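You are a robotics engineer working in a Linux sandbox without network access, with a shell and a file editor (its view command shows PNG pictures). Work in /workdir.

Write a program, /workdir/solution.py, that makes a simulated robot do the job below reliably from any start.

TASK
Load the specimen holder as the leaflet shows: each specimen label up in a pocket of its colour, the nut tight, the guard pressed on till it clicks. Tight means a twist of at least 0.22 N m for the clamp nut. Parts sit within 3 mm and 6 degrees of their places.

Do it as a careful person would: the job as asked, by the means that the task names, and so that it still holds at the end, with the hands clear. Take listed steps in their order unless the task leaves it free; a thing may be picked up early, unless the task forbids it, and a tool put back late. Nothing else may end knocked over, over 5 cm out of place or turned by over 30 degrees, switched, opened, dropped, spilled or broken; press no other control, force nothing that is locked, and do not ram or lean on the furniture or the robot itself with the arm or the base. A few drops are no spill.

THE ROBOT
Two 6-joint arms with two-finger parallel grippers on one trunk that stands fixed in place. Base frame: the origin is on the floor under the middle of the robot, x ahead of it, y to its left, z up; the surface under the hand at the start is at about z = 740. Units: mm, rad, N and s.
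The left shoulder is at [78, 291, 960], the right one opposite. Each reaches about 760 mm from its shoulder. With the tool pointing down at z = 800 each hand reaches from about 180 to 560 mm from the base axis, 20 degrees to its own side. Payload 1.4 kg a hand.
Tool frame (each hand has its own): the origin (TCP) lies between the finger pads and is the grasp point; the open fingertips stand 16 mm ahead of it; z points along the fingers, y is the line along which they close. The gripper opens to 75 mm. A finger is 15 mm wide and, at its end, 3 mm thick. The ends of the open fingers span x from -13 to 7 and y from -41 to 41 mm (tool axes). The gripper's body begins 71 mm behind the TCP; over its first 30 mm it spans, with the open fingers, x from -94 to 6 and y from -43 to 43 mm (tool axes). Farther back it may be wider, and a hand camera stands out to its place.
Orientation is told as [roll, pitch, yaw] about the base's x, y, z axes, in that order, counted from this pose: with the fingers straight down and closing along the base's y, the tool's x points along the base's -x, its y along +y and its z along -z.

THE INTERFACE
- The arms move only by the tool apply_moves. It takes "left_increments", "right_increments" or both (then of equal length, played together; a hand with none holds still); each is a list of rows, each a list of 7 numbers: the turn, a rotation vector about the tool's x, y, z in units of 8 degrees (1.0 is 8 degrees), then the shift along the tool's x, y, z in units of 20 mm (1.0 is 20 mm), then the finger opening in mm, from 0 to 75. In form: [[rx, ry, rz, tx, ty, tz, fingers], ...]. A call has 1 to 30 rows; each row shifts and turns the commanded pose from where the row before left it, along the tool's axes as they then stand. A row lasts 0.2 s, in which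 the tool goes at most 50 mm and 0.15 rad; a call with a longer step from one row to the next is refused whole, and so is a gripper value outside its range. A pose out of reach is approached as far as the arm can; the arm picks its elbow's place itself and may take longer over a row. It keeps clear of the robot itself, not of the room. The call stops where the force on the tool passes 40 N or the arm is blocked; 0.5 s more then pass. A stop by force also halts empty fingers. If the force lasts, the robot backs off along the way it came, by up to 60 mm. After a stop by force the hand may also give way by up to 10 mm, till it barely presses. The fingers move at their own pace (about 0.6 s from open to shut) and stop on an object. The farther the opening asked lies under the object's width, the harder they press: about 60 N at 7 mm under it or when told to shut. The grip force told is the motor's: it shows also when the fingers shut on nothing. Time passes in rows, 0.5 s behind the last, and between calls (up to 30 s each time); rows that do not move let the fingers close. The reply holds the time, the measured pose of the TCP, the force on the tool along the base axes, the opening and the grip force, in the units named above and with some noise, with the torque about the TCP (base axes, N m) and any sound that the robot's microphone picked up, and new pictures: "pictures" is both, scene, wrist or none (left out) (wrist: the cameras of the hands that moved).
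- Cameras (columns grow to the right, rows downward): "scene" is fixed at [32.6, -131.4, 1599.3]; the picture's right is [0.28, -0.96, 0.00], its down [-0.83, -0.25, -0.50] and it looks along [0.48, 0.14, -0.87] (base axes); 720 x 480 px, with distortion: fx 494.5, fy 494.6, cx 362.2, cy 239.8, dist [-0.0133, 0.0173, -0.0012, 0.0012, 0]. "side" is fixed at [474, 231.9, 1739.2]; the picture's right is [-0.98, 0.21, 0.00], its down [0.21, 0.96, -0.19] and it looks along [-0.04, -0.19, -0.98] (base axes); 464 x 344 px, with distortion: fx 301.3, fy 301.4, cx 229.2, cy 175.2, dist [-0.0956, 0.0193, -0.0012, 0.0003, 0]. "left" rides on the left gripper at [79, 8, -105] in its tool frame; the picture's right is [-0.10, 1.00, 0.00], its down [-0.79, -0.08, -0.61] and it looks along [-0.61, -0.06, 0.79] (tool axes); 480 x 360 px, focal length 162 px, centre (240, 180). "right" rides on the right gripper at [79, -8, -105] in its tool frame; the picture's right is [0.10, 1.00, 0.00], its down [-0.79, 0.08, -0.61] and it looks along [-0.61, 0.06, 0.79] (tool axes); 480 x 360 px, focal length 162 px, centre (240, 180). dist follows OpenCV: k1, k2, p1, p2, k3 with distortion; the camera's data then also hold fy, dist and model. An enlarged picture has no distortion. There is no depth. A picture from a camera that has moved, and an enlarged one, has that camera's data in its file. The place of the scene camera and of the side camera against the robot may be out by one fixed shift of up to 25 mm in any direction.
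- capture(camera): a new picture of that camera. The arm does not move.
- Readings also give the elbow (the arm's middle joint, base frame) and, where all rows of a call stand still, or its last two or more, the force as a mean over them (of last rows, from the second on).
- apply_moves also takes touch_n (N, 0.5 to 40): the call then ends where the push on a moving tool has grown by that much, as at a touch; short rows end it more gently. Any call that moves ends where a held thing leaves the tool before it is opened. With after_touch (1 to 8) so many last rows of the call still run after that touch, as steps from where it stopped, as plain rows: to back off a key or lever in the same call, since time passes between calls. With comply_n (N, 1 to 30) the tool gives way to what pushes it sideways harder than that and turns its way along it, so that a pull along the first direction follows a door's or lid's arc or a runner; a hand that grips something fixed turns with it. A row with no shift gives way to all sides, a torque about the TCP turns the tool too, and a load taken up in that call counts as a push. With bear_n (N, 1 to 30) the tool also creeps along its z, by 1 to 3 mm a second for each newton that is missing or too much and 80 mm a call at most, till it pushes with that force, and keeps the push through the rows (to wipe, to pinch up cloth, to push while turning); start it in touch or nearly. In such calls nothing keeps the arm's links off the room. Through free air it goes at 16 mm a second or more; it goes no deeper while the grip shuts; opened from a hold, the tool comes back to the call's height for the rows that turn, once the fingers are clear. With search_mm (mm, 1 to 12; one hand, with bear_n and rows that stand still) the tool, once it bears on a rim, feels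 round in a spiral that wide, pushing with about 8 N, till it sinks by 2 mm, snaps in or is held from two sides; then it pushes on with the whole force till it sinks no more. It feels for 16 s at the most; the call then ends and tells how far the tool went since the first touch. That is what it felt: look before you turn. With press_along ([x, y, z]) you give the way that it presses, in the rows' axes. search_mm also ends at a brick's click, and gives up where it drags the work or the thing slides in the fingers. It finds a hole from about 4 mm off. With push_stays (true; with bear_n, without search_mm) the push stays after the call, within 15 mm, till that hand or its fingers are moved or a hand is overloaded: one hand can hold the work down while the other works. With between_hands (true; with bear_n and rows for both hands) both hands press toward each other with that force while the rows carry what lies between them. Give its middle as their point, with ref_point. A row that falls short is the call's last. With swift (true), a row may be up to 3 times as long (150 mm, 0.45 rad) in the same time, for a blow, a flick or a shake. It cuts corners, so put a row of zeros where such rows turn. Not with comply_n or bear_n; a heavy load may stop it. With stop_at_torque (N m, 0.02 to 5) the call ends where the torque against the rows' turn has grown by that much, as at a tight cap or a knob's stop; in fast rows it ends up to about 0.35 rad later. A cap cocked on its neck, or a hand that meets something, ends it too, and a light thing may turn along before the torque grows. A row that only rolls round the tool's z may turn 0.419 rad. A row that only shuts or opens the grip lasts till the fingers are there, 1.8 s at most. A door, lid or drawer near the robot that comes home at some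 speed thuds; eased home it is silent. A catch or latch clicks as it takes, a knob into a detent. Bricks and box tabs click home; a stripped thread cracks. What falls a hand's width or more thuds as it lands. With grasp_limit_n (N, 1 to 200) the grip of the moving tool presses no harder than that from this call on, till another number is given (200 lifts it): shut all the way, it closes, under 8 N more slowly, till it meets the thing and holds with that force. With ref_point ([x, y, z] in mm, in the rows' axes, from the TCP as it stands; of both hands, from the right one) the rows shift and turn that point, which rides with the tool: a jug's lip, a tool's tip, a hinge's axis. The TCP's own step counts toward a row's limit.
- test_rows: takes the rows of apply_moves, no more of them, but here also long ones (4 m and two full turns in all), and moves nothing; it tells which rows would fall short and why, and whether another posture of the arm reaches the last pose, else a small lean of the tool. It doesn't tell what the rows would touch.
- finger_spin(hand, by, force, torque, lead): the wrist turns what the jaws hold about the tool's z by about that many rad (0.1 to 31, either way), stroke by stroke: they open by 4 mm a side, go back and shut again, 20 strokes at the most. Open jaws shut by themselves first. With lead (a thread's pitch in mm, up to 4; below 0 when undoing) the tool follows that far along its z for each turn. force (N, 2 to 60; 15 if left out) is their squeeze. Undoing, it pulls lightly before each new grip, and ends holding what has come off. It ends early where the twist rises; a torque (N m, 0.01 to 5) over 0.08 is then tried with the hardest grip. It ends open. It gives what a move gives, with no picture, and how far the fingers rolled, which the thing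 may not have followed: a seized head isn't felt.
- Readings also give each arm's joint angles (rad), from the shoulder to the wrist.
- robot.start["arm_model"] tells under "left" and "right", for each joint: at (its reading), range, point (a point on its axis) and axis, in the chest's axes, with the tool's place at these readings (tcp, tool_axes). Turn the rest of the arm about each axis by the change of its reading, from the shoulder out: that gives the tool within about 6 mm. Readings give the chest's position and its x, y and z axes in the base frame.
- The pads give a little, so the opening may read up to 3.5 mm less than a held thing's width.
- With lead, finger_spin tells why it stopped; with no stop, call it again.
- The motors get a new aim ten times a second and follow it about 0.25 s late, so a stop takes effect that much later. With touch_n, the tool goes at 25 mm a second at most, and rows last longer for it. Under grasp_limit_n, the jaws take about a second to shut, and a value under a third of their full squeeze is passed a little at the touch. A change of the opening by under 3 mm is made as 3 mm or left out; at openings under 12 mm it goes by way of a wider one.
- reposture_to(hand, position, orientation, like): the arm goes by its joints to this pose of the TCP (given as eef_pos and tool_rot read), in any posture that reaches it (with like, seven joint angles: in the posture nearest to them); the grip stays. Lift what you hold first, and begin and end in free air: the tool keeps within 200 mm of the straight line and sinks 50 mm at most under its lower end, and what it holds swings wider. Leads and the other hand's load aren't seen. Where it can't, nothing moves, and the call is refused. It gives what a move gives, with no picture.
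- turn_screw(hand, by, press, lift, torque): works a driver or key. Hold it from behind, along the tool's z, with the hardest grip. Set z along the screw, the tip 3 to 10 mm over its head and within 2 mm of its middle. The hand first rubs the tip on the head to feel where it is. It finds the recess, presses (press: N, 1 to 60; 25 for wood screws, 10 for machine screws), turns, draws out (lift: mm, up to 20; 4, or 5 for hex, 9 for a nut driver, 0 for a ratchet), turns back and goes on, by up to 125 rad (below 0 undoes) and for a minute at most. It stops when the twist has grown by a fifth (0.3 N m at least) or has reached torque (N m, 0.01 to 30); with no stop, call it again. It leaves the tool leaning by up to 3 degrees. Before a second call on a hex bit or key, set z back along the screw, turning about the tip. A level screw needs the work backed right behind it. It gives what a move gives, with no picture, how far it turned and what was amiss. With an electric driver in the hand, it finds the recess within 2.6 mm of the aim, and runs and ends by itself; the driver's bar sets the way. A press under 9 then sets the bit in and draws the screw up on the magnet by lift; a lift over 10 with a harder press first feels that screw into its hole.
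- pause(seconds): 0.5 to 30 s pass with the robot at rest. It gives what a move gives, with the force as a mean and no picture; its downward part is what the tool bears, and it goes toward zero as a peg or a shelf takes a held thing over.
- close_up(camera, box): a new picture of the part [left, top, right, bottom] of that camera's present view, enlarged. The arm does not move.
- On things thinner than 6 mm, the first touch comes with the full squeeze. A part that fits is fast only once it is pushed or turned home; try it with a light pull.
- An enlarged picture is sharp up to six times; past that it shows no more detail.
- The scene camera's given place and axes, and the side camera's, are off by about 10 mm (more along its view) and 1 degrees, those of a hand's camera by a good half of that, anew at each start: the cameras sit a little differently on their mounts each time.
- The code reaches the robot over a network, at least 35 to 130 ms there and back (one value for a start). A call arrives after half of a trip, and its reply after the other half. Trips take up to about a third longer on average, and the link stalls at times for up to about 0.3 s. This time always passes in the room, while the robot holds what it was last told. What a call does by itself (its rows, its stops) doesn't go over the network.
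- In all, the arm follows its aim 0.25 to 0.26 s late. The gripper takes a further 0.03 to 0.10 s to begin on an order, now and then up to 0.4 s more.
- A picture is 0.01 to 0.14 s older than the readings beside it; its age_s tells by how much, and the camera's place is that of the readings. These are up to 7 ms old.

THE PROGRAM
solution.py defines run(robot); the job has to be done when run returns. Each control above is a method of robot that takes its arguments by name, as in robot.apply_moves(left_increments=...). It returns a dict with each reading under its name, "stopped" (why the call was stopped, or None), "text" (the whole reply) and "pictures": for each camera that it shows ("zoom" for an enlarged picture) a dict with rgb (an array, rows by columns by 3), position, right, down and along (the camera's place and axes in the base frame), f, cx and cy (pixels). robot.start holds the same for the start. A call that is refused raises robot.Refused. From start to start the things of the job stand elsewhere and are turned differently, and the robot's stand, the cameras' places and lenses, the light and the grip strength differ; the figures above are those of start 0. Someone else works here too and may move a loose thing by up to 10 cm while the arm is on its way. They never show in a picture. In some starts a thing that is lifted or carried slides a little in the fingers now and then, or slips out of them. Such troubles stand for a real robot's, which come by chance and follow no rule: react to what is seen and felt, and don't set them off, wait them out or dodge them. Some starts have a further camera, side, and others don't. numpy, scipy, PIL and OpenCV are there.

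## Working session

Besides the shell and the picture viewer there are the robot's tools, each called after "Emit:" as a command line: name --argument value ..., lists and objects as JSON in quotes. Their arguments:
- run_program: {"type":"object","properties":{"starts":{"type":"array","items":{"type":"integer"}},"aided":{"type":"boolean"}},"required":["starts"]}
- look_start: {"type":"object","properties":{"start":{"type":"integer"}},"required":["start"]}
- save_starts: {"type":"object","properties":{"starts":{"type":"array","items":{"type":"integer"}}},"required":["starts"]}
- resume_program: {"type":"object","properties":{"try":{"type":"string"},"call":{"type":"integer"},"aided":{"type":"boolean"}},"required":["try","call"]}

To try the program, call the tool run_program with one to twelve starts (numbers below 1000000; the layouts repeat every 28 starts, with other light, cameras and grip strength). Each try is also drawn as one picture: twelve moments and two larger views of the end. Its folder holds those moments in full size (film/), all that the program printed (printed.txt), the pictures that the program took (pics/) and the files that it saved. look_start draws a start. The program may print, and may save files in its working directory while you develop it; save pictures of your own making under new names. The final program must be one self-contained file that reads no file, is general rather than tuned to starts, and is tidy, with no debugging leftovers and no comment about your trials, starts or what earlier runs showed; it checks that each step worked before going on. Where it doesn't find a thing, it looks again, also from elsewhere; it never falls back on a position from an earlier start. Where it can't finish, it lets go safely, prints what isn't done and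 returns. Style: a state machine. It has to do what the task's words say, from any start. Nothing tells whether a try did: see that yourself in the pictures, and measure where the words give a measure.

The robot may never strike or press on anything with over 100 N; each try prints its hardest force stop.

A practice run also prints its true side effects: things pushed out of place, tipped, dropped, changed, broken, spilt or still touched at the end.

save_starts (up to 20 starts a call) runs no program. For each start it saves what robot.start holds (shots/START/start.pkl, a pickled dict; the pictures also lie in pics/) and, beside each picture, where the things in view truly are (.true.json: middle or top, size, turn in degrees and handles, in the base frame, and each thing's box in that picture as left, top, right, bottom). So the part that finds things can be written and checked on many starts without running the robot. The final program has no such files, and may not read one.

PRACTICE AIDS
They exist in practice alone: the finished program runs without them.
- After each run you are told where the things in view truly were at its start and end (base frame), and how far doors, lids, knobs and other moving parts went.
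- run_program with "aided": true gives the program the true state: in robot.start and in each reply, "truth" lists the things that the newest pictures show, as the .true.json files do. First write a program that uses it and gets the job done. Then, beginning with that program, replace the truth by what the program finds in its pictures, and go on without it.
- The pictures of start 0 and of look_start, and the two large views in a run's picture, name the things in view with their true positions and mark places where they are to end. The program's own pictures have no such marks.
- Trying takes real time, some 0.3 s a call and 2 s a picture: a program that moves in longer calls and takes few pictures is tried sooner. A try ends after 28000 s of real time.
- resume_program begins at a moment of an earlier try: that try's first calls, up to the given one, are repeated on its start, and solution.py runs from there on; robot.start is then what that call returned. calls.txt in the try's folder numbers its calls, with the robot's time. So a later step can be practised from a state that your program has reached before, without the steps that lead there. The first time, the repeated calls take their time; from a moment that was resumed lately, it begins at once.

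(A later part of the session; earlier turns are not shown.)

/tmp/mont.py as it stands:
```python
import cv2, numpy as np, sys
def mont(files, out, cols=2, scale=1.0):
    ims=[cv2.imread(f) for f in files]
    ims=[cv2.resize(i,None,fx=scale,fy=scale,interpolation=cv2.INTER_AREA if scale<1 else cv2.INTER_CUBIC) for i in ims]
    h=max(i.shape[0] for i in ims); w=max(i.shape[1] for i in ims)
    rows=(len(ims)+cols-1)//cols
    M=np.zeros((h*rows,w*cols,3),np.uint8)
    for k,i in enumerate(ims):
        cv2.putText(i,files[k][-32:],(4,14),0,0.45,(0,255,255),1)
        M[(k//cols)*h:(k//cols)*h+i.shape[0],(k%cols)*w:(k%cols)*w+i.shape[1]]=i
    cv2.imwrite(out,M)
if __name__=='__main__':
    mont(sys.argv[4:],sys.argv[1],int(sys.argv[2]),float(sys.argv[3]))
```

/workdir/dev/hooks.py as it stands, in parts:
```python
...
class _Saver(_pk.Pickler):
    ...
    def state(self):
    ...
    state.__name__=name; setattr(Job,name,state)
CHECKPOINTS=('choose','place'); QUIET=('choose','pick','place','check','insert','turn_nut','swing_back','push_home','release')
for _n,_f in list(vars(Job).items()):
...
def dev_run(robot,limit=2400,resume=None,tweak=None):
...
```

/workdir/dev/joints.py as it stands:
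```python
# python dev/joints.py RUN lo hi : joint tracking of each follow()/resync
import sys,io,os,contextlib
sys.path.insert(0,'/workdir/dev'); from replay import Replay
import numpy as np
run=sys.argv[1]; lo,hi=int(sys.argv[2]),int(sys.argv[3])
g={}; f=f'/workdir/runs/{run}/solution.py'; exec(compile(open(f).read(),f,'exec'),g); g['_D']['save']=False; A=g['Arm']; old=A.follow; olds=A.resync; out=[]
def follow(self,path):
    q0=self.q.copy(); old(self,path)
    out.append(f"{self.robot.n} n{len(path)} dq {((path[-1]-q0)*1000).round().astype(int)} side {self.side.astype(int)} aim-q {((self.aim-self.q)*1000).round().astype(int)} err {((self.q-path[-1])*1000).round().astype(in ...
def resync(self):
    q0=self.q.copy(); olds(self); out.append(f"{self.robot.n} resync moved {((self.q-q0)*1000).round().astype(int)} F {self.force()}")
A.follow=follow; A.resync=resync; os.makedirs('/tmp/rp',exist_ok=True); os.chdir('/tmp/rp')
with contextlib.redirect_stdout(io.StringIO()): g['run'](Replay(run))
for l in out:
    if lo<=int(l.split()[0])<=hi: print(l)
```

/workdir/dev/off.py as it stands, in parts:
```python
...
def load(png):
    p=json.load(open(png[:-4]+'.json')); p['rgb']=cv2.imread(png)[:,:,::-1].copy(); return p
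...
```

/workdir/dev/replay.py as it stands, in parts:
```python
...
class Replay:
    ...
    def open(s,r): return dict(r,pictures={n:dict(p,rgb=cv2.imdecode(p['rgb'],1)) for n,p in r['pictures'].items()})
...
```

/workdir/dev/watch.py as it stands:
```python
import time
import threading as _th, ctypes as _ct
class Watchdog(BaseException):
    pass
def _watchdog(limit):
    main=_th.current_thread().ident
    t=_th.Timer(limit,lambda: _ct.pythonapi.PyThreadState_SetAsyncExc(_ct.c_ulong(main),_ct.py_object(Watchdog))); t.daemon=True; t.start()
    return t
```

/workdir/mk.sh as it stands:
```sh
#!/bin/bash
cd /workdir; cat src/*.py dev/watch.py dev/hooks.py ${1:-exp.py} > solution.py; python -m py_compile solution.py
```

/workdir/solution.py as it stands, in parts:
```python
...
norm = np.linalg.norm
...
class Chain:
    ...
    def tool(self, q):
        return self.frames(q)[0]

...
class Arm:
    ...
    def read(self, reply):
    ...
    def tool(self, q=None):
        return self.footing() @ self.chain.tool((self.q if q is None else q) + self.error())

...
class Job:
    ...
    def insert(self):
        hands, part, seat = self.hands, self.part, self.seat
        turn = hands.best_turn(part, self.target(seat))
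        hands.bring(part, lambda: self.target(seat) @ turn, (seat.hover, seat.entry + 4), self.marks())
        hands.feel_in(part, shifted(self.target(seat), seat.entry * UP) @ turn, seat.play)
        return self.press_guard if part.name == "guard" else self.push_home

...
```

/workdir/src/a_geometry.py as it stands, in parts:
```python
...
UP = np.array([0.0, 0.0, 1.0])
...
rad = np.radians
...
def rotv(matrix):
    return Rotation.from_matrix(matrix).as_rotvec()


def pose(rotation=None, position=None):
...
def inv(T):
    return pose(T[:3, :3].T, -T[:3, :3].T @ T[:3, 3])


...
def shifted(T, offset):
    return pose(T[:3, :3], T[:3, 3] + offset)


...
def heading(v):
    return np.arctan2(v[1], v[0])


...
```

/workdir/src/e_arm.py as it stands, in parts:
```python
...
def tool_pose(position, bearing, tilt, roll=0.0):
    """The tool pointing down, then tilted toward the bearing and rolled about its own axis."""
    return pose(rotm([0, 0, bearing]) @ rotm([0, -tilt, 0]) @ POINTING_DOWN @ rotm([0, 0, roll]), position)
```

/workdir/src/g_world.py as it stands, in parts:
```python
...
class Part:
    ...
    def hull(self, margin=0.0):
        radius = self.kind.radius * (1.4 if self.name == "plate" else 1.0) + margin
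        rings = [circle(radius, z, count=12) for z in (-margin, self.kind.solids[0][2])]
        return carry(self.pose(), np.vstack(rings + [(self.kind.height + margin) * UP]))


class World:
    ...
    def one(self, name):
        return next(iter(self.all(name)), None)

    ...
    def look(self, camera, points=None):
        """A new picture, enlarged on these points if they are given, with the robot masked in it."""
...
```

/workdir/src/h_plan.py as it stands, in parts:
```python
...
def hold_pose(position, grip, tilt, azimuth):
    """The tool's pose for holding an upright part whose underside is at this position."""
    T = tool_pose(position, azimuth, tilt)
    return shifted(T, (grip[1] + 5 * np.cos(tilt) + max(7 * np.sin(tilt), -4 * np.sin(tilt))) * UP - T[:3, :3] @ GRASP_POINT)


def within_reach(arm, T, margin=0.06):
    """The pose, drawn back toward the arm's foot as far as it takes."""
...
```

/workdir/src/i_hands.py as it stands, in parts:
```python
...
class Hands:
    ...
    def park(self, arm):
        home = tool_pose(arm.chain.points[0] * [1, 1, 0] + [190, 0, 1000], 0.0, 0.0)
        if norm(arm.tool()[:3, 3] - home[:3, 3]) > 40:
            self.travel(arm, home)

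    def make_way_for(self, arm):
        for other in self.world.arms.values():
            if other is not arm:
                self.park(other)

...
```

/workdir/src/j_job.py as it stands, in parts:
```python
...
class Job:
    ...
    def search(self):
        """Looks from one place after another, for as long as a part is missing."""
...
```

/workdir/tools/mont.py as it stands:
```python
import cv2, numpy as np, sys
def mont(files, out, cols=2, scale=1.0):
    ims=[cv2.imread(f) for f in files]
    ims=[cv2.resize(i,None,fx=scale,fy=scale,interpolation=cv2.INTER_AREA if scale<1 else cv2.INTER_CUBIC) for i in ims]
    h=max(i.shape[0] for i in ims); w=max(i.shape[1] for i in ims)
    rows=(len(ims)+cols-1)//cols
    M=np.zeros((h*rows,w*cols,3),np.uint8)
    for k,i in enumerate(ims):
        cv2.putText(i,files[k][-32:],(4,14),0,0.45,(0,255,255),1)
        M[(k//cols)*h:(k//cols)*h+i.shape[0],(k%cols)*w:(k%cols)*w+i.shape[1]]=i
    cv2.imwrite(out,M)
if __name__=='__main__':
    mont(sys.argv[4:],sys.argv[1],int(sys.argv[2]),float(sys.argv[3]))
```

```bash
cd /workdir && cat > /tmp/c2.py <<'E'
import pickle,sys,numpy as np,glob,re,collections
np.set_printoptions(precision=3,suppress=True,linewidth=200)
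L=pickle.load(open('/workdir/runs/024_start6/rec.pkl','rb'))
print(L[251][2]['text']); print([k for k in L[251][2]]); print(np.array(L[0][2]['arm_model']['right']['range']).T)
for f in sorted(glob.glob('runs/02[2-4]*/rec.pkl')+glob.glob('runs/01[5-9]*/rec.pkl')):
    L=pickle.load(open(f,'rb'))
    for i,(n,k,r) in enumerate(L):
        m=re.search(r'[^\n]*short[^\n]*',r.get('text',''))
        if m and i: print(f[5:-8],i,m.group(0)[:170], [np.array(r[h+'_joint angles']) for h in ('left','right') if h+'_increments' in k])
E
python /tmp/c2.py | cut -c1-330
```

```text
t: 531.6
left_eef_pos: [257.0, 294.6, 1005.1]
left_tool_rot: [-0.023, -0.011, 0.011]
left_ft_force: [0.5, -2.0, -2.6]
left_wrist_torque: [-0.03, -0.12, -0.05]
left_opening: 59.0
left_grip_force: 0.1
left_joint angles: [0.005, -0.124, 0.0, 1.84, 1.415, 1.55, 0.014]
left_elbow: [48.1, 299.9, 1222.0]
right_eef_pos: [251.8, -246.5, 1038.6]
right_tool_rot: [0.108, -0.084, 0.485]
right_ft_force: [1.6, -1.0, 0.0]
right_wrist_torque: [-0.03, -0.07, -0.07]
right_opening: 59.2
right_grip_force: 0.0
right_joint angles: [0.225, -0.14, 0.0, 1.712, 1.515, 1.445, -0.262]
right_elbow: [44.0, -304.1, 1220.9]
right hand out of reach, approached as far as the arm can: row 3 (row 3: joint 4 at its end (1 is at the shoulder); short by 13.0 mm and 0.105 rad)
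right joints allow a turn about the tool's z of: [1.047, -0.698]
chest position: [-0.1, -0.1, 959.9]
chest axes: [[1.0, 0.0, 0.0], [0.0, 1.0, 0.0], [0.0, 0.0, 1.0]]
['stopped', 'text', 't', 'left_eef_pos', 'left_tool_rot', 'left_ft_force', 'left_wrist_torque', 'left_opening', 'left_grip_force', 'left_joint angles', 'left_elbow', 'right_eef_pos', 'right_tool_rot', 'right_ft_force', 'right_wrist_torque', 'right_opening', 'right_grip_force', 'right_joint angles', 'right_elbow', 'right hand out
[[-2.583 -1.536  0.     0.035 -1.536  0.035 -2.059]
 [ 3.019  2.059  0.     3.054  1.536  3.107  2.059]]
024_start6 190 left hand out of reach, approached as far as the arm can: row 4 (row 4: the arm would meet the robot's body; short by 7.0 mm and 0.0 rad) [array([ 1.072,  0.873,  0.   ,  1.342,  1.028,  0.848, -1.756])]
024_start6 203 left hand out of reach, approached as far as the arm can: row 7 (row 7: the arm would meet the robot's body; short by 7.0 mm and 0.0 rad) [array([ 1.07 ,  0.869,  0.   ,  1.333,  1.059,  0.85 , -1.759])]
024_start6 214 right hand out of reach, approached as far as the arm can: row 4 (row 4: the arm would meet the robot's body; short by 10.0 mm and 0.122 rad) [array([ 0.515,  0.059,  0.   ,  2.311,  1.016,  0.866, -1.854])]
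024_start6 220 right hand out of reach, approached as far as the arm can: row 23 (row 23: joint 4 at its end (1 is at the shoulder); short by 5.0 mm and 0.035 rad) [array([ 0.241, -0.131,  0.   ,  1.756,  1.511,  1.4  , -0.351])]
024_start6 224 right hand out of reach, approached as far as the arm can: row 3 (row 3: joint 4 at its end (1 is at the shoulder); short by 7.0 mm and 0.052 rad) [array([ 0.209, -0.133,  0.   ,  1.724,  1.511,  1.447, -0.234])]
024_start6 228 left hand out of reach, approached as far as the arm can: row 7 (row 7: the arm would meet the robot's body; short by 8.0 mm and 0.0 rad) [array([ 1.103,  0.81 ,  0.   ,  1.333,  1.068,  0.93 , -1.703])]
024_start6 231 left hand out of reach, approached as far as the arm can: row 3 (row 3: the arm would meet the other arm; short by 20.0 mm and 0.0 rad) [array([ 1.1  ,  0.77 ,  0.   ,  1.197,  1.271,  0.93 , -1.709])]
024_start6 236 right hand out of reach, approached as far as the arm can: row 3 (row 3: joint 4 at its end (1 is at the shoulder); short by 13.0 mm and 0.105 rad) [array([ 0.215, -0.134,  0.   ,  1.717,  1.513,  1.447, -0.237])]
024_start6 239 right hand out of reach, approached as far as the arm can: row 3 (row 3: joint 4 at its end (1 is at the shoulder); short by 13.0 mm and 0.105 rad) [array([ 0.216, -0.136,  0.   ,  1.716,  1.513,  1.447, -0.248])]
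024_start6 251 right hand out of reach, approached as far as the arm can: row 3 (row 3: joint 4 at its end (1 is at the shoulder); short by 13.0 mm and 0.105 rad) [array([ 0.225, -0.14 ,  0.   ,  1.712,  1.515,  1.445, -0.262])]
024_start6 254 right hand out of reach, approached as far as the arm can: row 3 (row 3: joint 4 at its end (1 is at the shoulder); short by 11.0 mm and 0.105 rad) [array([ 0.234, -0.14 ,  0.   ,  1.712,  1.517,  1.445, -0.274])]
024_start6 257 right hand out of reach, approached as far as the arm can: row 3 (row 3: joint 4 at its end (1 is at the shoulder); short by 11.0 mm and 0.105 rad) [array([ 0.216, -0.232,  0.   ,  1.845,  1.508,  1.445, -0.169])]
024_start6 274 right hand out of reach, approached as far as the arm can: row 7 (row 7: joint 4 at its end (1 is at the shoulder); short by 9.0 mm and 0.07 rad) [array([ 0.354, -0.337,  0.   ,  1.799,  1.501,  1.728,  0.126])]
024_start6 278 left hand out of reach, approached as far as the arm can: row 2 (row 2: the arm would meet the robot's body; short by 5.0 mm and 0.017 rad) [array([ 1.038,  0.661,  0.   ,  1.658,  0.651,  0.773, -1.316])]
024_start6 284 left hand out of reach, approached as far as the arm can: row 26 (row 26: joint 4 at its end (1 is at the shoulder); short by 9.0 mm and 0.052 rad) [array([ 0.269, -0.119,  0.   ,  1.728,  1.508,  1.443, -0.08 ])]
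024_start6 286 right hand out of reach, approached as far as the arm can: row 3 (row 3: joint 4 at its end (1 is at the shoulder); short by 22.0 mm and 0.105 rad) [array([ 0.365, -0.335,  0.   ,  1.791,  1.511,  1.742,  0.141])]
024_start6 289 right hand out of reach, approached as far as the arm can: row 3 (row 3: joint 4 at its end (1 is at the shoulder); short by 27.0 mm and 0.122 rad) [array([ 0.377, -0.335,  0.   ,  1.787,  1.513,  1.745,  0.147])]
024_start6 290 left hand out of reach, approached as far as the arm can: row 5 (row 5: joint 4 at its end (1 is at the shoulder); short by 20.0 mm and 0.122 rad) [array([ 0.435, -0.127,  0.   ,  1.707,  1.51 ,  1.426, -0.089])]
024_start6 293 left hand out of reach, approached as far as the arm can: row 4 (row 4: joint 4 at its end (1 is at the shoulder); short by 8.0 mm and 0.035 rad) [array([ 0.298, -0.293,  0.   ,  1.861,  1.497,  1.398, -0.307])]
024_start6 296 left hand out of reach, approached as far as the arm can: row 8 (row 8: joint 4 at its end (1 is at the shoulder); short by 17.0 mm and 0.052 rad) [array([-0.213, -0.253,  0.   ,  1.897,  1.506,  1.264, -0.981])]
024_start6 298 left hand out of reach, approached as far as the arm can: row 1 (row 1: joint 4 at its end (1 is at the shoulder); short by 34.0 mm and 0.14 rad) [array([-0.22 , -0.253,  0.   ,  1.899,  1.51 ,  1.264, -0.977])]
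024_start6 299 left hand out of reach, approached as far as the arm can: row 10 (row 10: the arm would meet the robot's body; short by 6.0 mm and 0.017 rad) [array([-0.091, -0.291,  0.   ,  2.314,  1.415,  1.381, -0.932])]
024_start6 300 left hand out of reach, approached as far as the arm can: row 7 (row 7: joint 4 at its end (1 is at the shoulder); short by 16.0 mm and 0.07 rad) [array([-0.391, -0.297,  0.   ,  1.93 ,  1.511,  0.771, -0.911])]
024_start6 301 left hand out of reach, approached as far as the arm can: row 24 (row 24: the arm would meet the robot's body; short by 3.0 mm and 0.017 rad) [array([ 0.115, -0.178,  0.   ,  2.466,  1.004,  1.808, -0.379])]
024_start6 302 left hand out of reach, approached as far as the arm can: row 1 (row 1: the arm would meet the robot's body; short by 9.0 mm and 0.052 rad) [array([ 0.117, -0.176,  0.   ,  2.466,  1.   ,  1.813, -0.377])]
024_start6 303 left hand out of reach, approached as far as the arm can: row 16 (row 16: the arm can't take that pose from this posture; short by 26.0 mm and 0.122 rad) [array([-0.778, -1.133,  0.   ,  2.058,  1.143,  2.403, -0.093])]
024_start6 304 left hand out of reach, approached as far as the arm can: row 1 (row 1: the arm can't take that pose from this posture; short by 23.0 mm and 0.122 rad) [array([-0.934, -1.154,  0.   ,  2.073,  1.084,  2.26 , -0.178])]
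024_start6 306 right hand out of reach, approached as far as the arm can: row 3 (row 3: joint 4 at its end (1 is at the shoulder); short by 30.0 mm and 0.122 rad) [array([ 0.393, -0.337,  0.   ,  1.785,  1.517,  1.752,  0.152])]
```

```bash
cd /workdir && cat dev/layouts.py dev/plan_eval.py dev/off.py | head -110
```

```text
exec(open('/workdir/dev/off.py').read())
NAME={'loading plate':'plate','holder disc':'disc','black specimen':'black','green specimen':'green','red specimen':'red','pressure plate':'pressure plate','clamp nut':'nut','thread guard':'guard'}
COL={'plate':(120,70,40),'disc':(150,150,150),'black':(0,0,0),'green':(0,160,0),'red':(0,0,220),'pressure plate':(200,200,200),'nut':(0,180,220),'guard':(160,0,160)}
ims=[]
for s in range(20):
    k=0.3; im=np.full((300,390,3),255,np.uint8)
    P=lambda x,y:(int((650-y)*k),int((950-x)*k))
    for t in truth(s):
        c=t['centre']; n=NAME.get(t['name'])
        if n=='plate' or n is None:
            R=rotm([0,0,rad(t['yaw'])])[:2,:2]; h=np.array(t['size'][:2])/2
            if t['tilt']>45: h=np.array([7,29])
            q=np.array([P(*(c[:2]+R@(h*[a,b]))) for a,b in((1,1),(1,-1),(-1,-1),(-1,1))]); cv2.polylines(im,[q],True,COL.get(n,(0,120,255)),1)
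            if n: 
                for w in(-1,1): cv2.circle(im,P(*(c[:2]+R@[0,65*w])),2,(0,0,0),-1)
        else:
            cv2.circle(im,P(*c[:2]),int(KINDS[n].radius*k),COL[n],-1)
            if n=='disc':
                R=rotm([0,0,rad(t['yaw'])])[:2,:2]
                for w in(-1,1): cv2.circle(im,P(*(c[:2]+R@[0,65*w])),2,(0,0,0),-1)
    for y in(-300,300):
        cv2.circle(im,P(60,y),4,(255,0,0),-1)
        for r in(485,650): cv2.circle(im,P(60,y),int(r*k),(255,200,200),1)
    cv2.putText(im,str(s),(5,20),0,0.6,(0,0,0)); cv2.rectangle(im,(0,0),(389,299),(0,0,0)); ims.append(im)
sheet(ims,cols=5)
exec(open('/workdir/dev/off.py').read())
from multiprocessing import Pool
NAME={'loading plate':'plate','holder disc':'disc','black specimen':'black','green specimen':'green','red specimen':'red','pressure plate':'pressure plate','clamp nut':'nut','thread guard':'guard'}
class R: pass
def one(s):
    r=R(); r.start=pickle.load(open(f'/workdir/shots/{s}/start.pkl','rb')); w=World(r); t0=time.process_time()
    for t in truth(s):
        if t['name'] in NAME: w.parts.append(Part(NAME[t['name']],w.belief.add(standing(*t['centre'][:2],TABLE,rad(t['yaw']-90)),ON_TABLE)))
    plate=w.one('plate').pose(); D=plate@standing(0,0,16); out=[]; free=list(POCKETS)
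    for name in ['disc','black','green','red','pressure plate','nut','guard']:
        for p in w.all(name):
            for n in range(4):
                seats=[D] if name=='disc' else [D@standing(*c,2) for k,c in free if k==name] if name in TINT else [D@standing(0,0,{'pressure plate':26,'nut':45,'guard':59}[name])]
                m=Planner(w,p).plan(seats,6+4*n)
                if not np.isfinite(m.cost): out.append(f'{name[:3]}:NONE({min(norm((p.pose()[:3,3]-a.chain.points[0])[:2]) for a in w.arms.values()):.0f})'); p.place.value=seats[0]; break
                out.append(f"{name[:3]}{'' if m.final else '>'}{m.arm.hand[0].upper()}{np.degrees(m.tilt):.0f}{'s' if m.grip[0]==8 else ''}/{m.cost:.0f}")
                p.place.value=m.target
                if m.final: free=[(k,c) for k,c in free if norm((D@standing(*c,2)-m.target)[:3,3])>1]; break
    return f'{s} '+' '.join(out)+f' ({time.process_time()-t0:.0f}s)'
if __name__=='__main__':
    cv2.setNumThreads(1)
    for l in Pool(2).map(one,range(20)): print(l)
import sys, json, glob, pickle, os
for _f in sorted(glob.glob('/workdir/src/*.py')):
    exec(compile(open(_f).read(), _f, 'exec'))
np.set_printoptions(precision=2, suppress=True, linewidth=200)
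def load(png):
    p=json.load(open(png[:-4]+'.json')); p['rgb']=cv2.imread(png)[:,:,::-1].copy(); return p
def truth(s):
    th={}
    for f in glob.glob(f'/workdir/shots/{s}/pics/*.true.json')+glob.glob(f'/workdir/shots/{(s+28) if s<28 else s-28}/pics/*.true.json'):
        for t in json.load(open(f))['things']:
            if not any(n==t['name'] and norm(np.subtract(c,t['centre']))<5 for n,c in th): th[(t['name'],tuple(t['centre']))]=t
    return list(th.values())
def draw(view,fits,k=2,gamma=0.7):
    im=(255*(view.rgb[:,:,::-1]/255.)**gamma).astype(np.uint8); im=np.ascontiguousarray(im)
    im[view.hidden>0]=(im[view.hidden>0]*0.75+np.array([60,0,0])).astype(np.uint8)
    im=cv2.resize(im,None,fx=k,fy=k,interpolation=cv2.INTER_CUBIC)
    for f in fits:
        if not hasattr(f,'rows'): continue
        uv=view.image(carry(f.T,f.rows[:,:3]))
        for p,ok in zip(uv,f.found):
            cv2.circle(im,tuple(np.rint(((p+0.5)*k-0.5)*8).astype(int)),int(4+3*k),(255,255,0) if ok else (255,0,255),-1,cv2.LINE_AA,3)
    return im
def sheet(ims,out='/tmp/m1.png',cols=3):
    h=max(i.shape[0] for i in ims); w=max(i.shape[1] for i in ims); rows=(len(ims)+cols-1)//cols
    M=np.zeros((h*rows,w*cols,3),np.uint8)
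    for k,i in enumerate(ims): M[(k//cols)*h:(k//cols)*h+i.shape[0],(k%cols)*w:(k%cols)*w+i.shape[1]]=i
    cv2.imwrite(out,M)
def free_fit(items, make, p0, names, rounds=4, reach=6):
    """items: list of (view,T); make(p)->shape. fits shared params and poses"""
    p=np.array(p0,float); Ts=[T for _,T in items]
    for rnd in range(rounds):
        data=[]
        for (v,_),T in zip(items,Ts):
            f=Fit(v,make(p),T); o=Outline(inv(T)[:3,3]); make(p)(o); allr=np.vstack(o.rows)
            rows,px,n=f.lay_out(); idx=np.array([np.argmin(np.abs(allr-r).sum(1)) for r in rows]); sh=v.shows(px)
            pl,st=f.candidates(rows,px,n,max(2,reach/(1+rnd))); b=np.argmax(st/(1+(pl/3)**2),1); pl=pl[np.arange(len(b)),b]; st=st[np.arange(len(b)),b]
            k=sh&(st>0); data.append((idx[k],(px+pl[:,None]*n)[k],n[k],o.eye,len(allr)))
        def res(x):
            out=[]
            for i,((v,_),T,(idx,e,n,eye,L)) in enumerate(zip(items,Ts,data)):
                d=x[len(p)+6*i:][:6]; o=Outline(eye); make(x[:len(p)])(o); allr=np.vstack(o.rows)
                if len(allr)!=L: return np.full(sum(len(q[0])+6 for q in data)+len(p),10.)
                out+= [((v.image(carry(T@pose(rotm(d[:3]),d[3:]),allr[idx,:3]))-e)*n).sum(1), d*[1,1,1,.01,.01,.01]]
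            return np.concatenate(out+[(x[:len(p)]-p0)*0.05])
        s=least_squares(res,np.r_[p,np.zeros(6*len(items))],loss='cauchy',f_scale=0.6,x_scale='jac',max_nfev=30); p=s.x[:len(p)]
        Ts=[T@pose(rotm(d[:3]),d[3:]) for T,d in zip(Ts,s.x[len(p):].reshape(-1,6))]
    print(', '.join(f'{n}={x:.2f}' for n,x in zip(names.split(),p)),'med res',np.median(np.abs(s.fun)).round(2))
    return p,Ts
```

```bash
cd /workdir && python dev/layouts.py
```

```text
(no output)
```

View /tmp/m1.png

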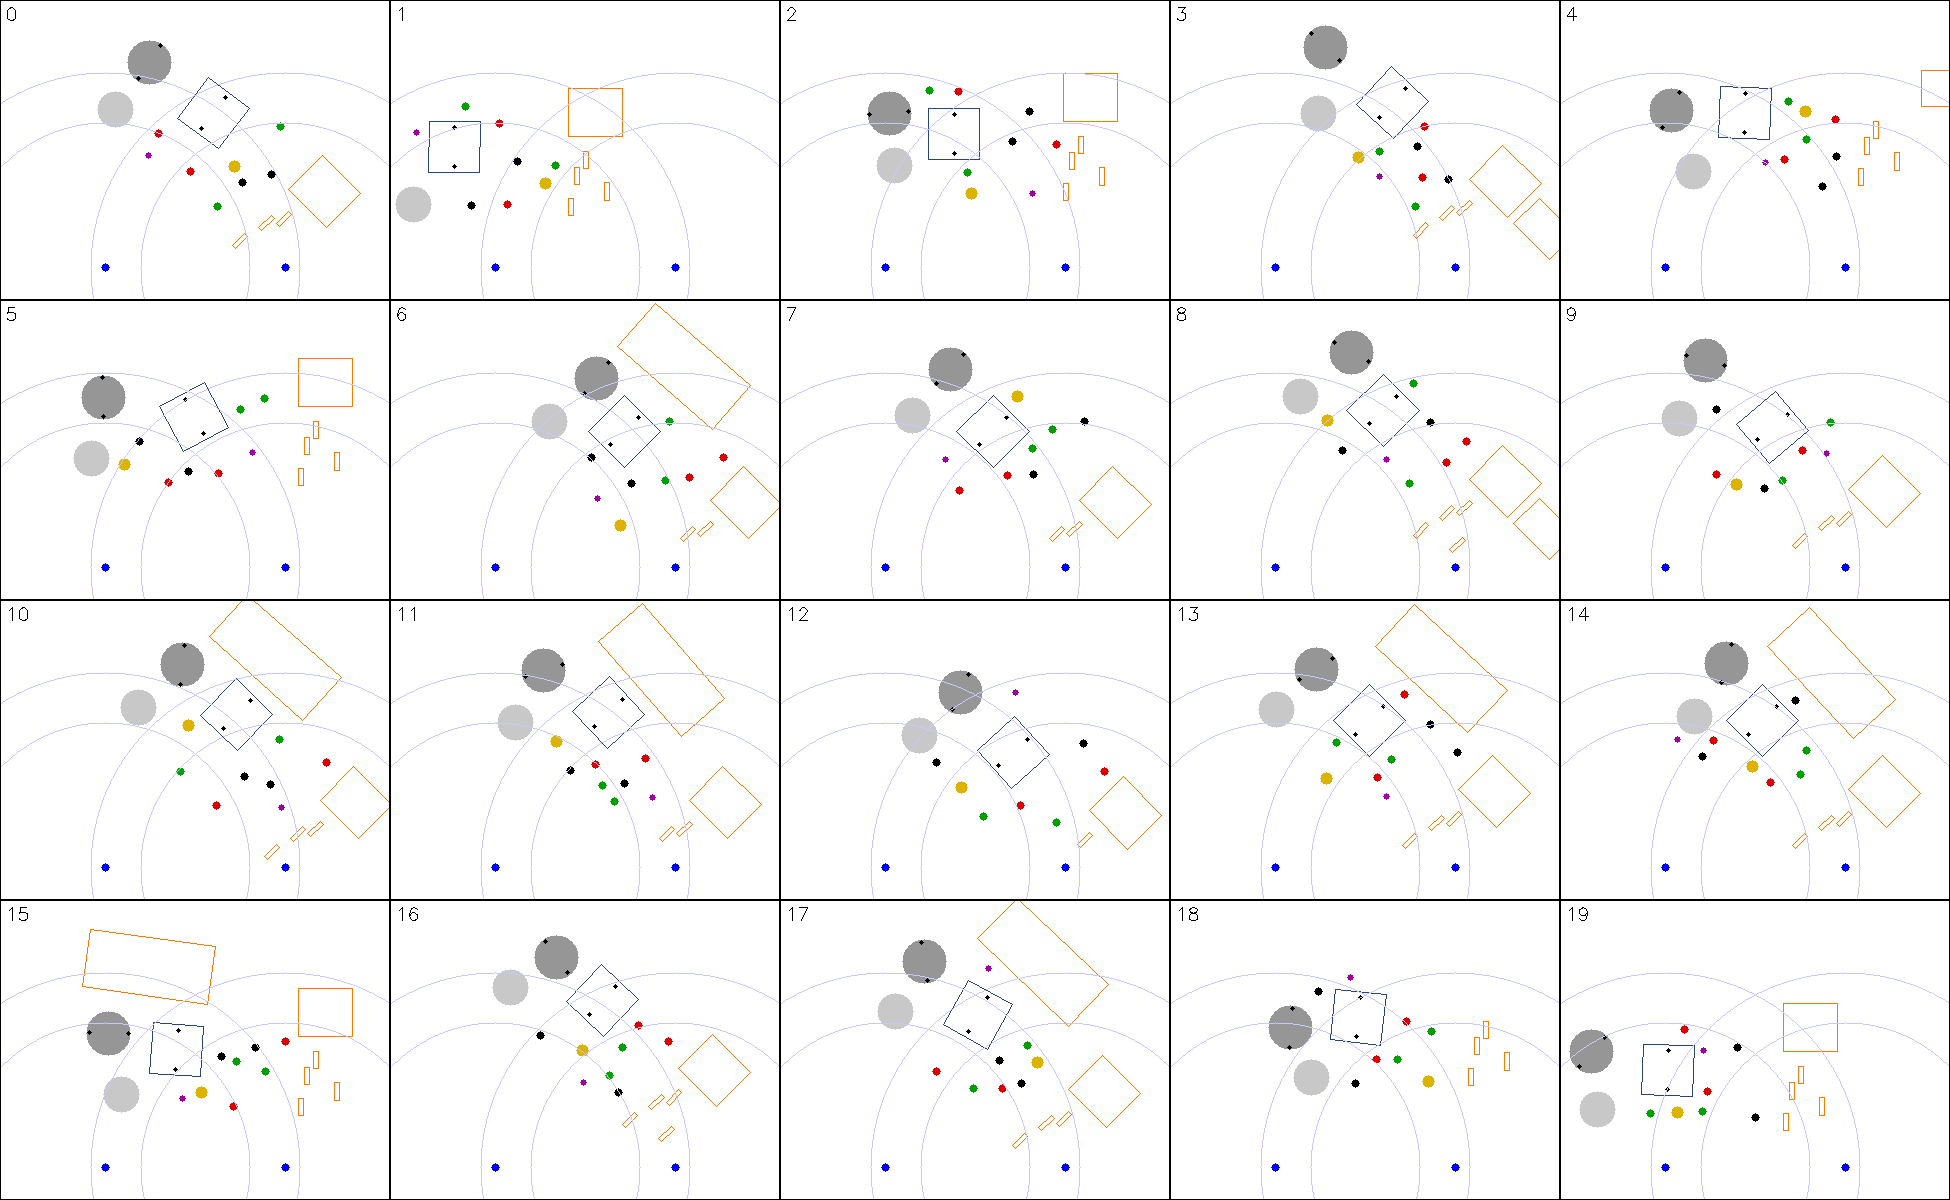

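View /workdir/runs/024_start10/film.png

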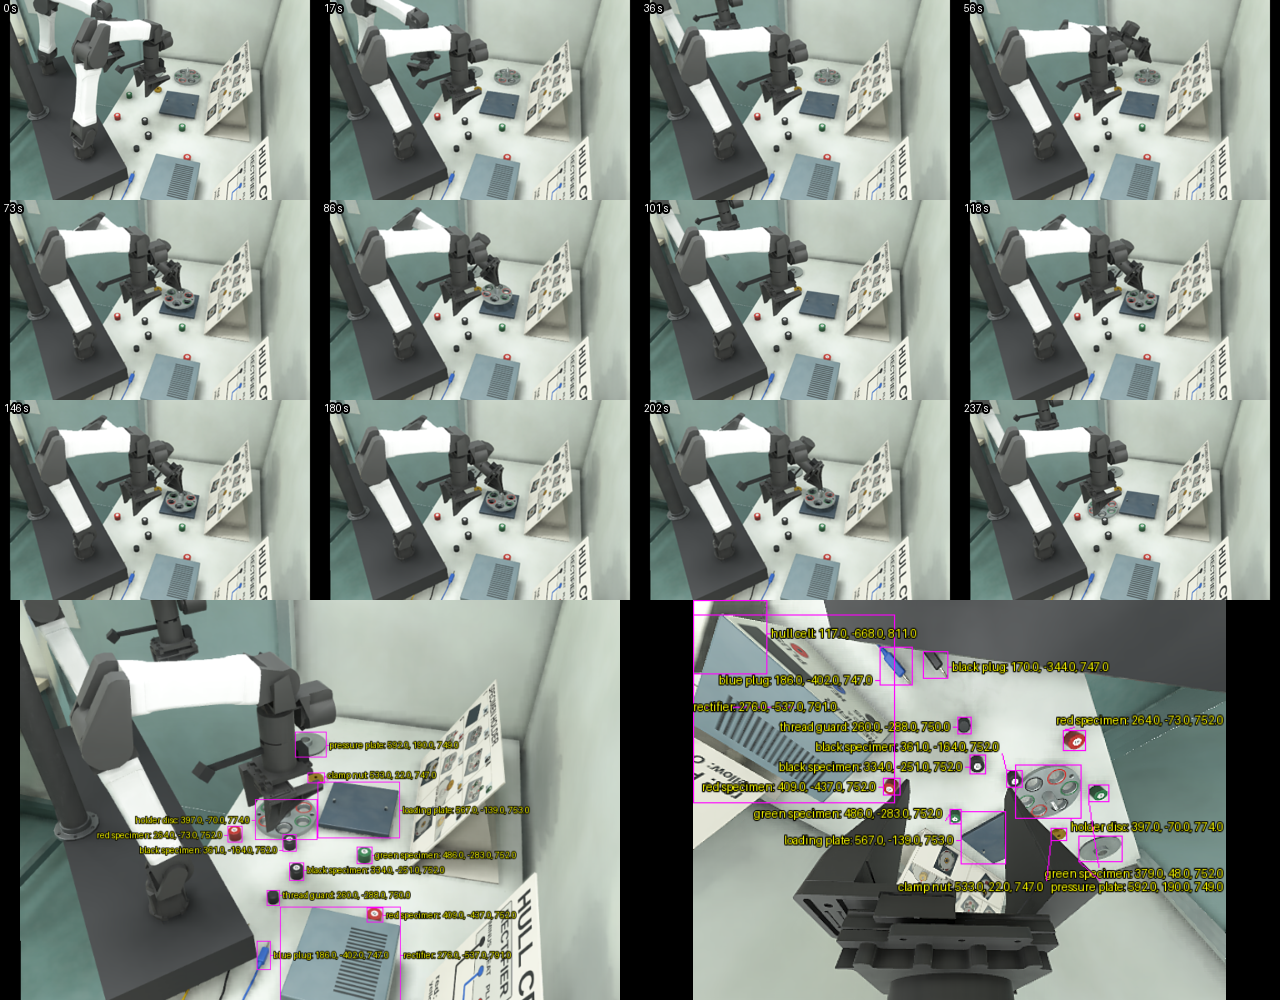

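```bash
cd /workdir && python dev/joints.py 024_start10 19 82 | cut -c1-200; cat /tmp/t4.py; ls runs/024_start0/ck*
```

```text
19 n17 dq [ -464   983 -1073  -655    10    -3] side [-1  1 -1  1  1  1] aim-q [-5 21 -5 19 18 12] err [  2  10 -12   3  -7   1] F [-10.9   4.3   0.3]
21 n6 dq [ -19  -17  183 -174    4  -16] side [-1  1  1 -1  1 -1] aim-q [ -7  22  29 -29  13 -14] err [ 3  3 -8  7  2  1] F [ 0.5 -0.4  2.5]
23 n5 dq [ -1  35  23 -57   2  -1] side [-1  1  1 -1  1 -1] aim-q [ -7  24  30 -33  13 -14] err [ 1 -1 -5  8  1  0] F [ 1.  -0.9  2.6]
24 n1 dq [0 4 0 0 3 0] side [-1  1  1 -1  1 -1] aim-q [ -7  27   7 -20  16 -13] err [ -1  -3  23 -13  -2  -1] F [-3.8  1.4  2. ]
25 n1 dq [  0   0   0 -20   0   2] side [-1  1  1 -1  1  1] aim-q [ -6  26   8 -31  13  11] err [0 1 0 3 2 1] F [-1.8  0.6  1.8]
26 n1 dq [ 0  0  0 -5 -4  0] side [-1  1  1 -1 -1  1] aim-q [ -6  26   7 -26 -14  10] err [ 0  0  1 -3  0  1] F [-3.3  0.9  2. ]
28 n15 dq [ 282 -320  417  -71 -327 -186] side [ 1 -1  1  1 -1 -1] aim-q [  1 -84 -20 -61 -26 -11] err [ 0 -6 18  0  1 -3] F [ 8.7 -6.7 -7.5]
39 n2 dq [ 0 -7 -8 15  0  0] side [ 0 -1 -1  1  0  0] aim-q [  0 -63 -51 -45 -13   1] err [  0 -21   8 -13   1   0] F [ 7.  -5.1 -6.6]
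40 n4 dq [  0  37  42 -79   0   0] side [ 0  1  1 -1  0  0] aim-q [ -1  13 -19 -82 -13   1] err [  1 -18   9 -23  -1   0] F [ 0.7 -0.3 -1.7]
42 n21 dq [ -632 -1070   655  1452   310   186] side [-1 -1 -1  1  1 -1] aim-q [  6  -4 -88 118  28  -3] err [-10 -27  59 -79 -17  -9] F [ 0.8 -0.8 -7.2]
45 n23 dq [  643  1189  -779 -1398  -290  -175] side [ 1  1  1 -1 -1 -1] aim-q [  8  -6  -5 -91 -27 -12] err [ -5  -2  -1 -16   2   0] F [-1.7  1.7 -2.2]
47 n5 dq [ 15  60 -99 124   0 -25] side [ 1  1 -1  1 -1 -1] aim-q [  8  -2 -39 -28 -25 -14] err [ -2  -5  -2 -26  -2   2] F [-10.2   7.7  -3.4]
49 n1 dq [ 0  0  0 35  0  7] side [ 1  1 -1  1 -1  1] aim-q [  8  -3 -33 -27 -24  16] err [  0   1  -6 -25  -1  -4] F [-6.9  5.7 -3.5]
50 n1 dq [ 0  6  0 27  0  4] side [ 1  1 -1  1 -1  1] aim-q [  8   1 -33 -27 -23  14] err [  0  -5   0 -24  -1   1] F [-8.2  6.6 -2.9]
51 n1 dq [ 0  0  0 29  0 -5] side [ 1  1 -1  1 -1 -1] aim-q [  8  -3 -31 -33 -23  -6] err [  0   3  -2 -16  -1  -5] F [-10.1   7.6  -3.7]
52 n1 dq [ 0  0  0 15  0  0] side [ 1  1 -1  1 -1 -1] aim-q [  7  -3 -31 -31 -23  -7] err [  0   0   0 -15   0   0] F [-7.6  6.  -3.4]
72 n2 dq [  0  -9 -13  21   0   0] side [ 0 -1 -1  1  0  0] aim-q [  2 -57 -53 -25 -12   2] err [ -1 -27  13 -21   0  -1] F [ 7.  -4.8 -6.6]
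73 n15 dq [ 203 -524 1144 -656  362  247] side [ 1  1  1 -1  1  1] aim-q [  5 -21  -8 -50  14  24] err [ -1  18   5 -56   1 -10] F [ 0.4  0.3 -1.2]
75 n4 dq [  5  68  20 -64   1   9] side [ 1  1  1 -1  1  1] aim-q [  7 -30   7 -52  10  24] err [ -3  23 -11 -53   5  -8] F [ 0.9 -0.1 -1.3]
77 n2 dq [  0 -19   0  73 -11   8] side [ 1 -1  1  1 -1  1] aim-q [  7 -86  -1  14 -17  22] err [  0  15   8 -68   0  -4] F [ 3.6 -3.7 -8.7]
78 n2 dq [  0 -17   0  54   0  14] side [ 1 -1  1  1 -1  1] aim-q [  7 -92  -2   1 -13  25] err [  0  16   1 -55  -3  -5] F [ 3.9 -3.6 -8.9]
79 n2 dq [  0 -16   0  52   0   0] side [ 1 -1  1  1 -1  1] aim-q [  5 -95  -3  -2 -15  23] err [  2  16   1 -52   2   2] F [ 4.2 -3.5 -8.9]
80 n2 dq [  0 -16   0  51   0 -14] side [ 1 -1  1  1 -1 -1] aim-q [  5 -92  -3  -3 -13  -1] err [ -1  11   0 -50  -2  -5] F [ 3.3 -4.  -9.4]
import sys,io,os,contextlib,pickle
sys.path.insert(0,'/workdir/dev'); from replay import Replay
import numpy as np
run='024_start0'
g={}; f=f'/workdir/runs/{run}/solution.py'; exec(compile(open(f).read(),f,'exec'),g); g['_D']['save']=False; W=g['World']; old=W.measure; out=[]
def measure(self,view,part,*a,**k):
    arm=view.camera.arm; E=g['inv'](view.camera.pose())@part.pose()
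    r=old(self,view,part,*a,**k)
    if part.name=='disc' and not part.held: out.append((self.robot.n,view,E,g['inv'](view.camera.pose())@part.pose(),arm.q.copy(),arm.offsets.value.copy(),arm.base.value[:3,3].copy()))
    return r
W.measure=measure; os.makedirs('/tmp/rp',exist_ok=True); os.chdir('/tmp/rp')
with contextlib.redirect_stdout(io.StringIO()): g['run'](Replay(run))
globals().update({k:v for k,v in g.items() if k not in('run','out')})
truth=standing(743,151,740,rad(-124-90))
for n,v,E,P,q,off,base in out:
    best=None
    for a in np.arange(-0.2,0.21,0.05):
        T=pose(rotm([a,0,0]))@E
        fit=Fit(v,disc_shape,T).slide(60).refine(np.diag([.08,.08,.08,15,15,15])**2,(25,12,6,4,3))
        if best is None or fit.support>best.support: best=fit
    tr=truth if abs(wrap(yaw_of(v.told@best.T)-yaw_of(truth)))<1.6 else truth@standing(0,0,0,np.pi)
    C=tr@inv(best.T); e=lambda A,B:(np.degrees(rotv(A[:3,:3]@B[:3,:3].T)),A[:3,3]-B[:3,3])
    print(n,'sup %.2f'%best.support,'q',q.round(2).tolist(),'true-told',*e(C,v.told),'| fit-expected',*e(best.T,E),'| fit-post',*e(best.T,P),'off',np.degrees(off))
runs/024_start0/ck0013.pkl
runs/024_start0/ck0025.pkl
runs/024_start0/ck0034.pkl
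runs/024_start0/ck0043.pkl
runs/024_start0/ck0052.pkl
```

```bash
cd /workdir && cat > /tmp/c3.py <<'E'
import sys,io,os,contextlib
sys.path.insert(0,'/workdir/dev'); from replay import Replay
import numpy as np
for run in sys.argv[1:]:
    g={}; f=f'/workdir/runs/{run}/solution.py'; exec(compile(open(f).read(),f,'exec'),g); g['_D']['save']=False; A=g['Arm']; old=A.send; out=[]
    def send(self,aims,**k):
        q0=self.q.copy(); r=old(self,aims,**k); a=aims[-1]; D=g['inv'](self.chain.tool(a))@self.chain.tool(self.q)
        out.append((np.linalg.norm(D[:3,3]),f"{run} {self.robot.n} {'STOP '+r[:18] if r else ''} d {np.linalg.norm(D[:3,3]):.0f} rot {np.linalg.norm(g['rotv'](D[:3,:3])):.3f} aim-q {((a-self.q)*1000).round().astype(int)} dq {((self.q-q0)*1000).round().astype(int)}",r))
        if r and 'blocked' in r: raise SystemExit
        return r
    A.send=send; os.makedirs('/tmp/rp',exist_ok=True); os.chdir('/tmp/rp')
    with contextlib.redirect_stdout(io.StringIO()): g['run'](Replay(run))
    for d,l,r in sorted(out,key=lambda o:-o[0])[:5]+[o for o in out if o[2]]: print(l)
E
python /tmp/c3.py 024_start0 024_start10 | cut -c1-200;  python tools/mont.py /tmp/m.jpg 3 0.6 runs/024_start10/o020.jpg runs/024_start10/o022.jpg runs/024_start10/o029.jpg runs/024_start0/o016.jpg runs/024_start0/o018.jpg runs/024_start0/o027.jpg
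```

```text
024_start0 74 STOP stopped in row 7 ( d 94 rot 0.236 aim-q [   1  -81  -36 -118   -2    0] dq [  0 -58 -34 135  -2   1]
024_start0 53  d 79 rot 0.203 aim-q [  -1  -79   -8 -117    8   12] dq [ 480 -473  745 -335  352  231]
024_start0 73  d 57 rot 0.155 aim-q [  1 -35 -29 -91  -5   1] dq [-4 -4  1  1  0 -1]
024_start0 58  d 35 rot 0.132 aim-q [  -7   -1  -11 -117    7  -12] dq [-1  0  1  0  2 -2]
024_start0 57  d 34 rot 0.128 aim-q [  -8   -1   -9 -117    8   10] dq [-1  5  0 -2  7  0]
024_start0 74 STOP stopped in row 7 ( d 94 rot 0.236 aim-q [   1  -81  -36 -118   -2    0] dq [  0 -58 -34 135  -2   1]
024_start10 31 STOP stopped in row 6 ( d 106 rot 0.243 aim-q [ -2 -90 -57 -97 -11   0] dq [  2 -25  -7  85  -1  -1]
024_start10 28  d 77 rot 0.171 aim-q [  1 -84 -20 -61 -26 -11] dq [ 282 -326  435  -71 -325 -188]
024_start10 30  d 63 rot 0.159 aim-q [ -1 -48 -27 -84 -12   0] dq [-1  2  0 -1  1  1]
024_start10 23  d 25 rot 0.030 aim-q [ -7  24  30 -33  13 -14] dq [  0  34  18 -49   3  -1]
024_start10 21  d 24 rot 0.031 aim-q [ -7  22  29 -29  13 -14] dq [ -16  -13  175 -167    6  -15]
024_start10 31 STOP stopped in row 6 ( d 106 rot 0.243 aim-q [ -2 -90 -57 -97 -11   0] dq [  2 -25  -7  85  -1  -1]
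```

View /tmp/m.jpg

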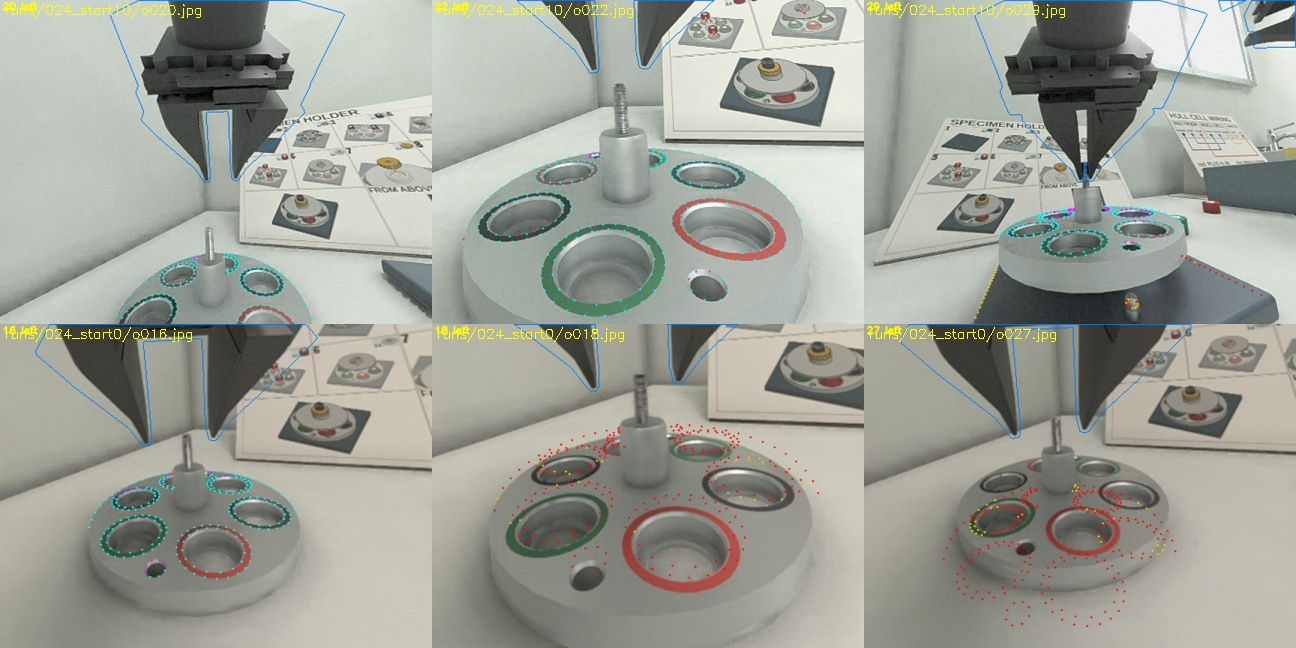

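```bash
cd /workdir && cat > exp.py <<'E'
def run(robot):
    def tweak(job):
        def go():
            w,h=job.world,job.hands; arm=w.arms['left']; disc=w.one('disc'); cam=w.cameras['left']; out=[]
            h.make_way_for(arm); arm.jaws=44
            p=disc.pose()[:3,3]; b=heading(p-arm.chain.points[0])
            for tilt,m,lift in ((50,0.06,68),(50,0.06,28),(50,0.16,28),(50,0.3,28),(50,0.16,68),(50,0.1,68),(50,0.06,68),(50,0.06,28)):
                G=within_reach(arm,shifted(hold_pose(p,(26,22),rad(tilt),b),lift*UP),m)
                (h.travel if not out else h.step)(arm,G)
                for k in range(2):
                    v=w.look(cam,disc.hull(35))
                    out.append((w.robot.n,arm.q.copy(),arm.aim.copy(),inv(cam.pose())@disc.pose()))
                    if k==0: arm.read(w.robot.pause(seconds=1.0))
            _pk.dump(out,open('far.pkl','wb'))
            h.park(arm)
            res=[]
            def rows(A,Bs):
                o=[]
                for B in Bs:
                    D=inv(A)@B; A=B; o.append([*(rotv(D[:3,:3])/rad(8)).tolist(),*(D[:3,3]/20).tolist(),60.0])
                return o
            first=True
            for hand,az,tilt,y in (('right',0,0,-120),('right',90,0,-120),('right',45,0,-120),('right',90,20,-120),('right',110,30,-120),('right',140,45,-120),('right',120,15,-120),('right',140,25,-60),('right',90,0,0),('right',140,45,0),
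                                   ('left',200,40,-120),('left',270,0,-120),('left',270,25,-120),('left',240,30,-120),('left',220,45,-120)):
                a=w.arms[hand]; xs=np.arange(330,150,-8.0)
                Bs=[tool_pose([xs[0],y,900],rad(az),rad(tilt))]+[hold_pose(np.array([x,y,740.]),(41,2.5),rad(tilt),rad(az)) for x in xs]
                try: r=w.robot.test_rows(**{hand+'_increments':rows(a.chain.tool(a.aim),Bs)})
                except w.robot.Refused as e: print('Refused',e); continue
                res.append((hand,az,tilt,y,xs,Bs,r['text']))
                if first: print('Keys',list(r)); first=False
            _pk.dump(res,open('body.pkl','wb'))
        job.state=go
    dev_run(robot,tweak=lambda job:(setattr(job,'state',job.survey),setattr(job,'choose',lambda:(tweak(job),job.state())[1] and None)))
E
python - <<'E'
import re
s=open('/workdir/exp.py').read()
s=s.replace("    dev_run(robot,tweak=lambda job:(setattr(job,'state',job.survey),setattr(job,'choose',lambda:(tweak(job),job.state())[1] and None)))","    dev_run(robot,tweak=tweak)").replace("        job.state=go","        job.choose=go")
open('/workdir/exp.py','w').write(s)
E
sed -i "s/^CHECKPOINTS=('choose','place')/CHECKPOINTS=('choose','place')/" dev/hooks.py; ./mk.sh
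```

```text
(no output)
```

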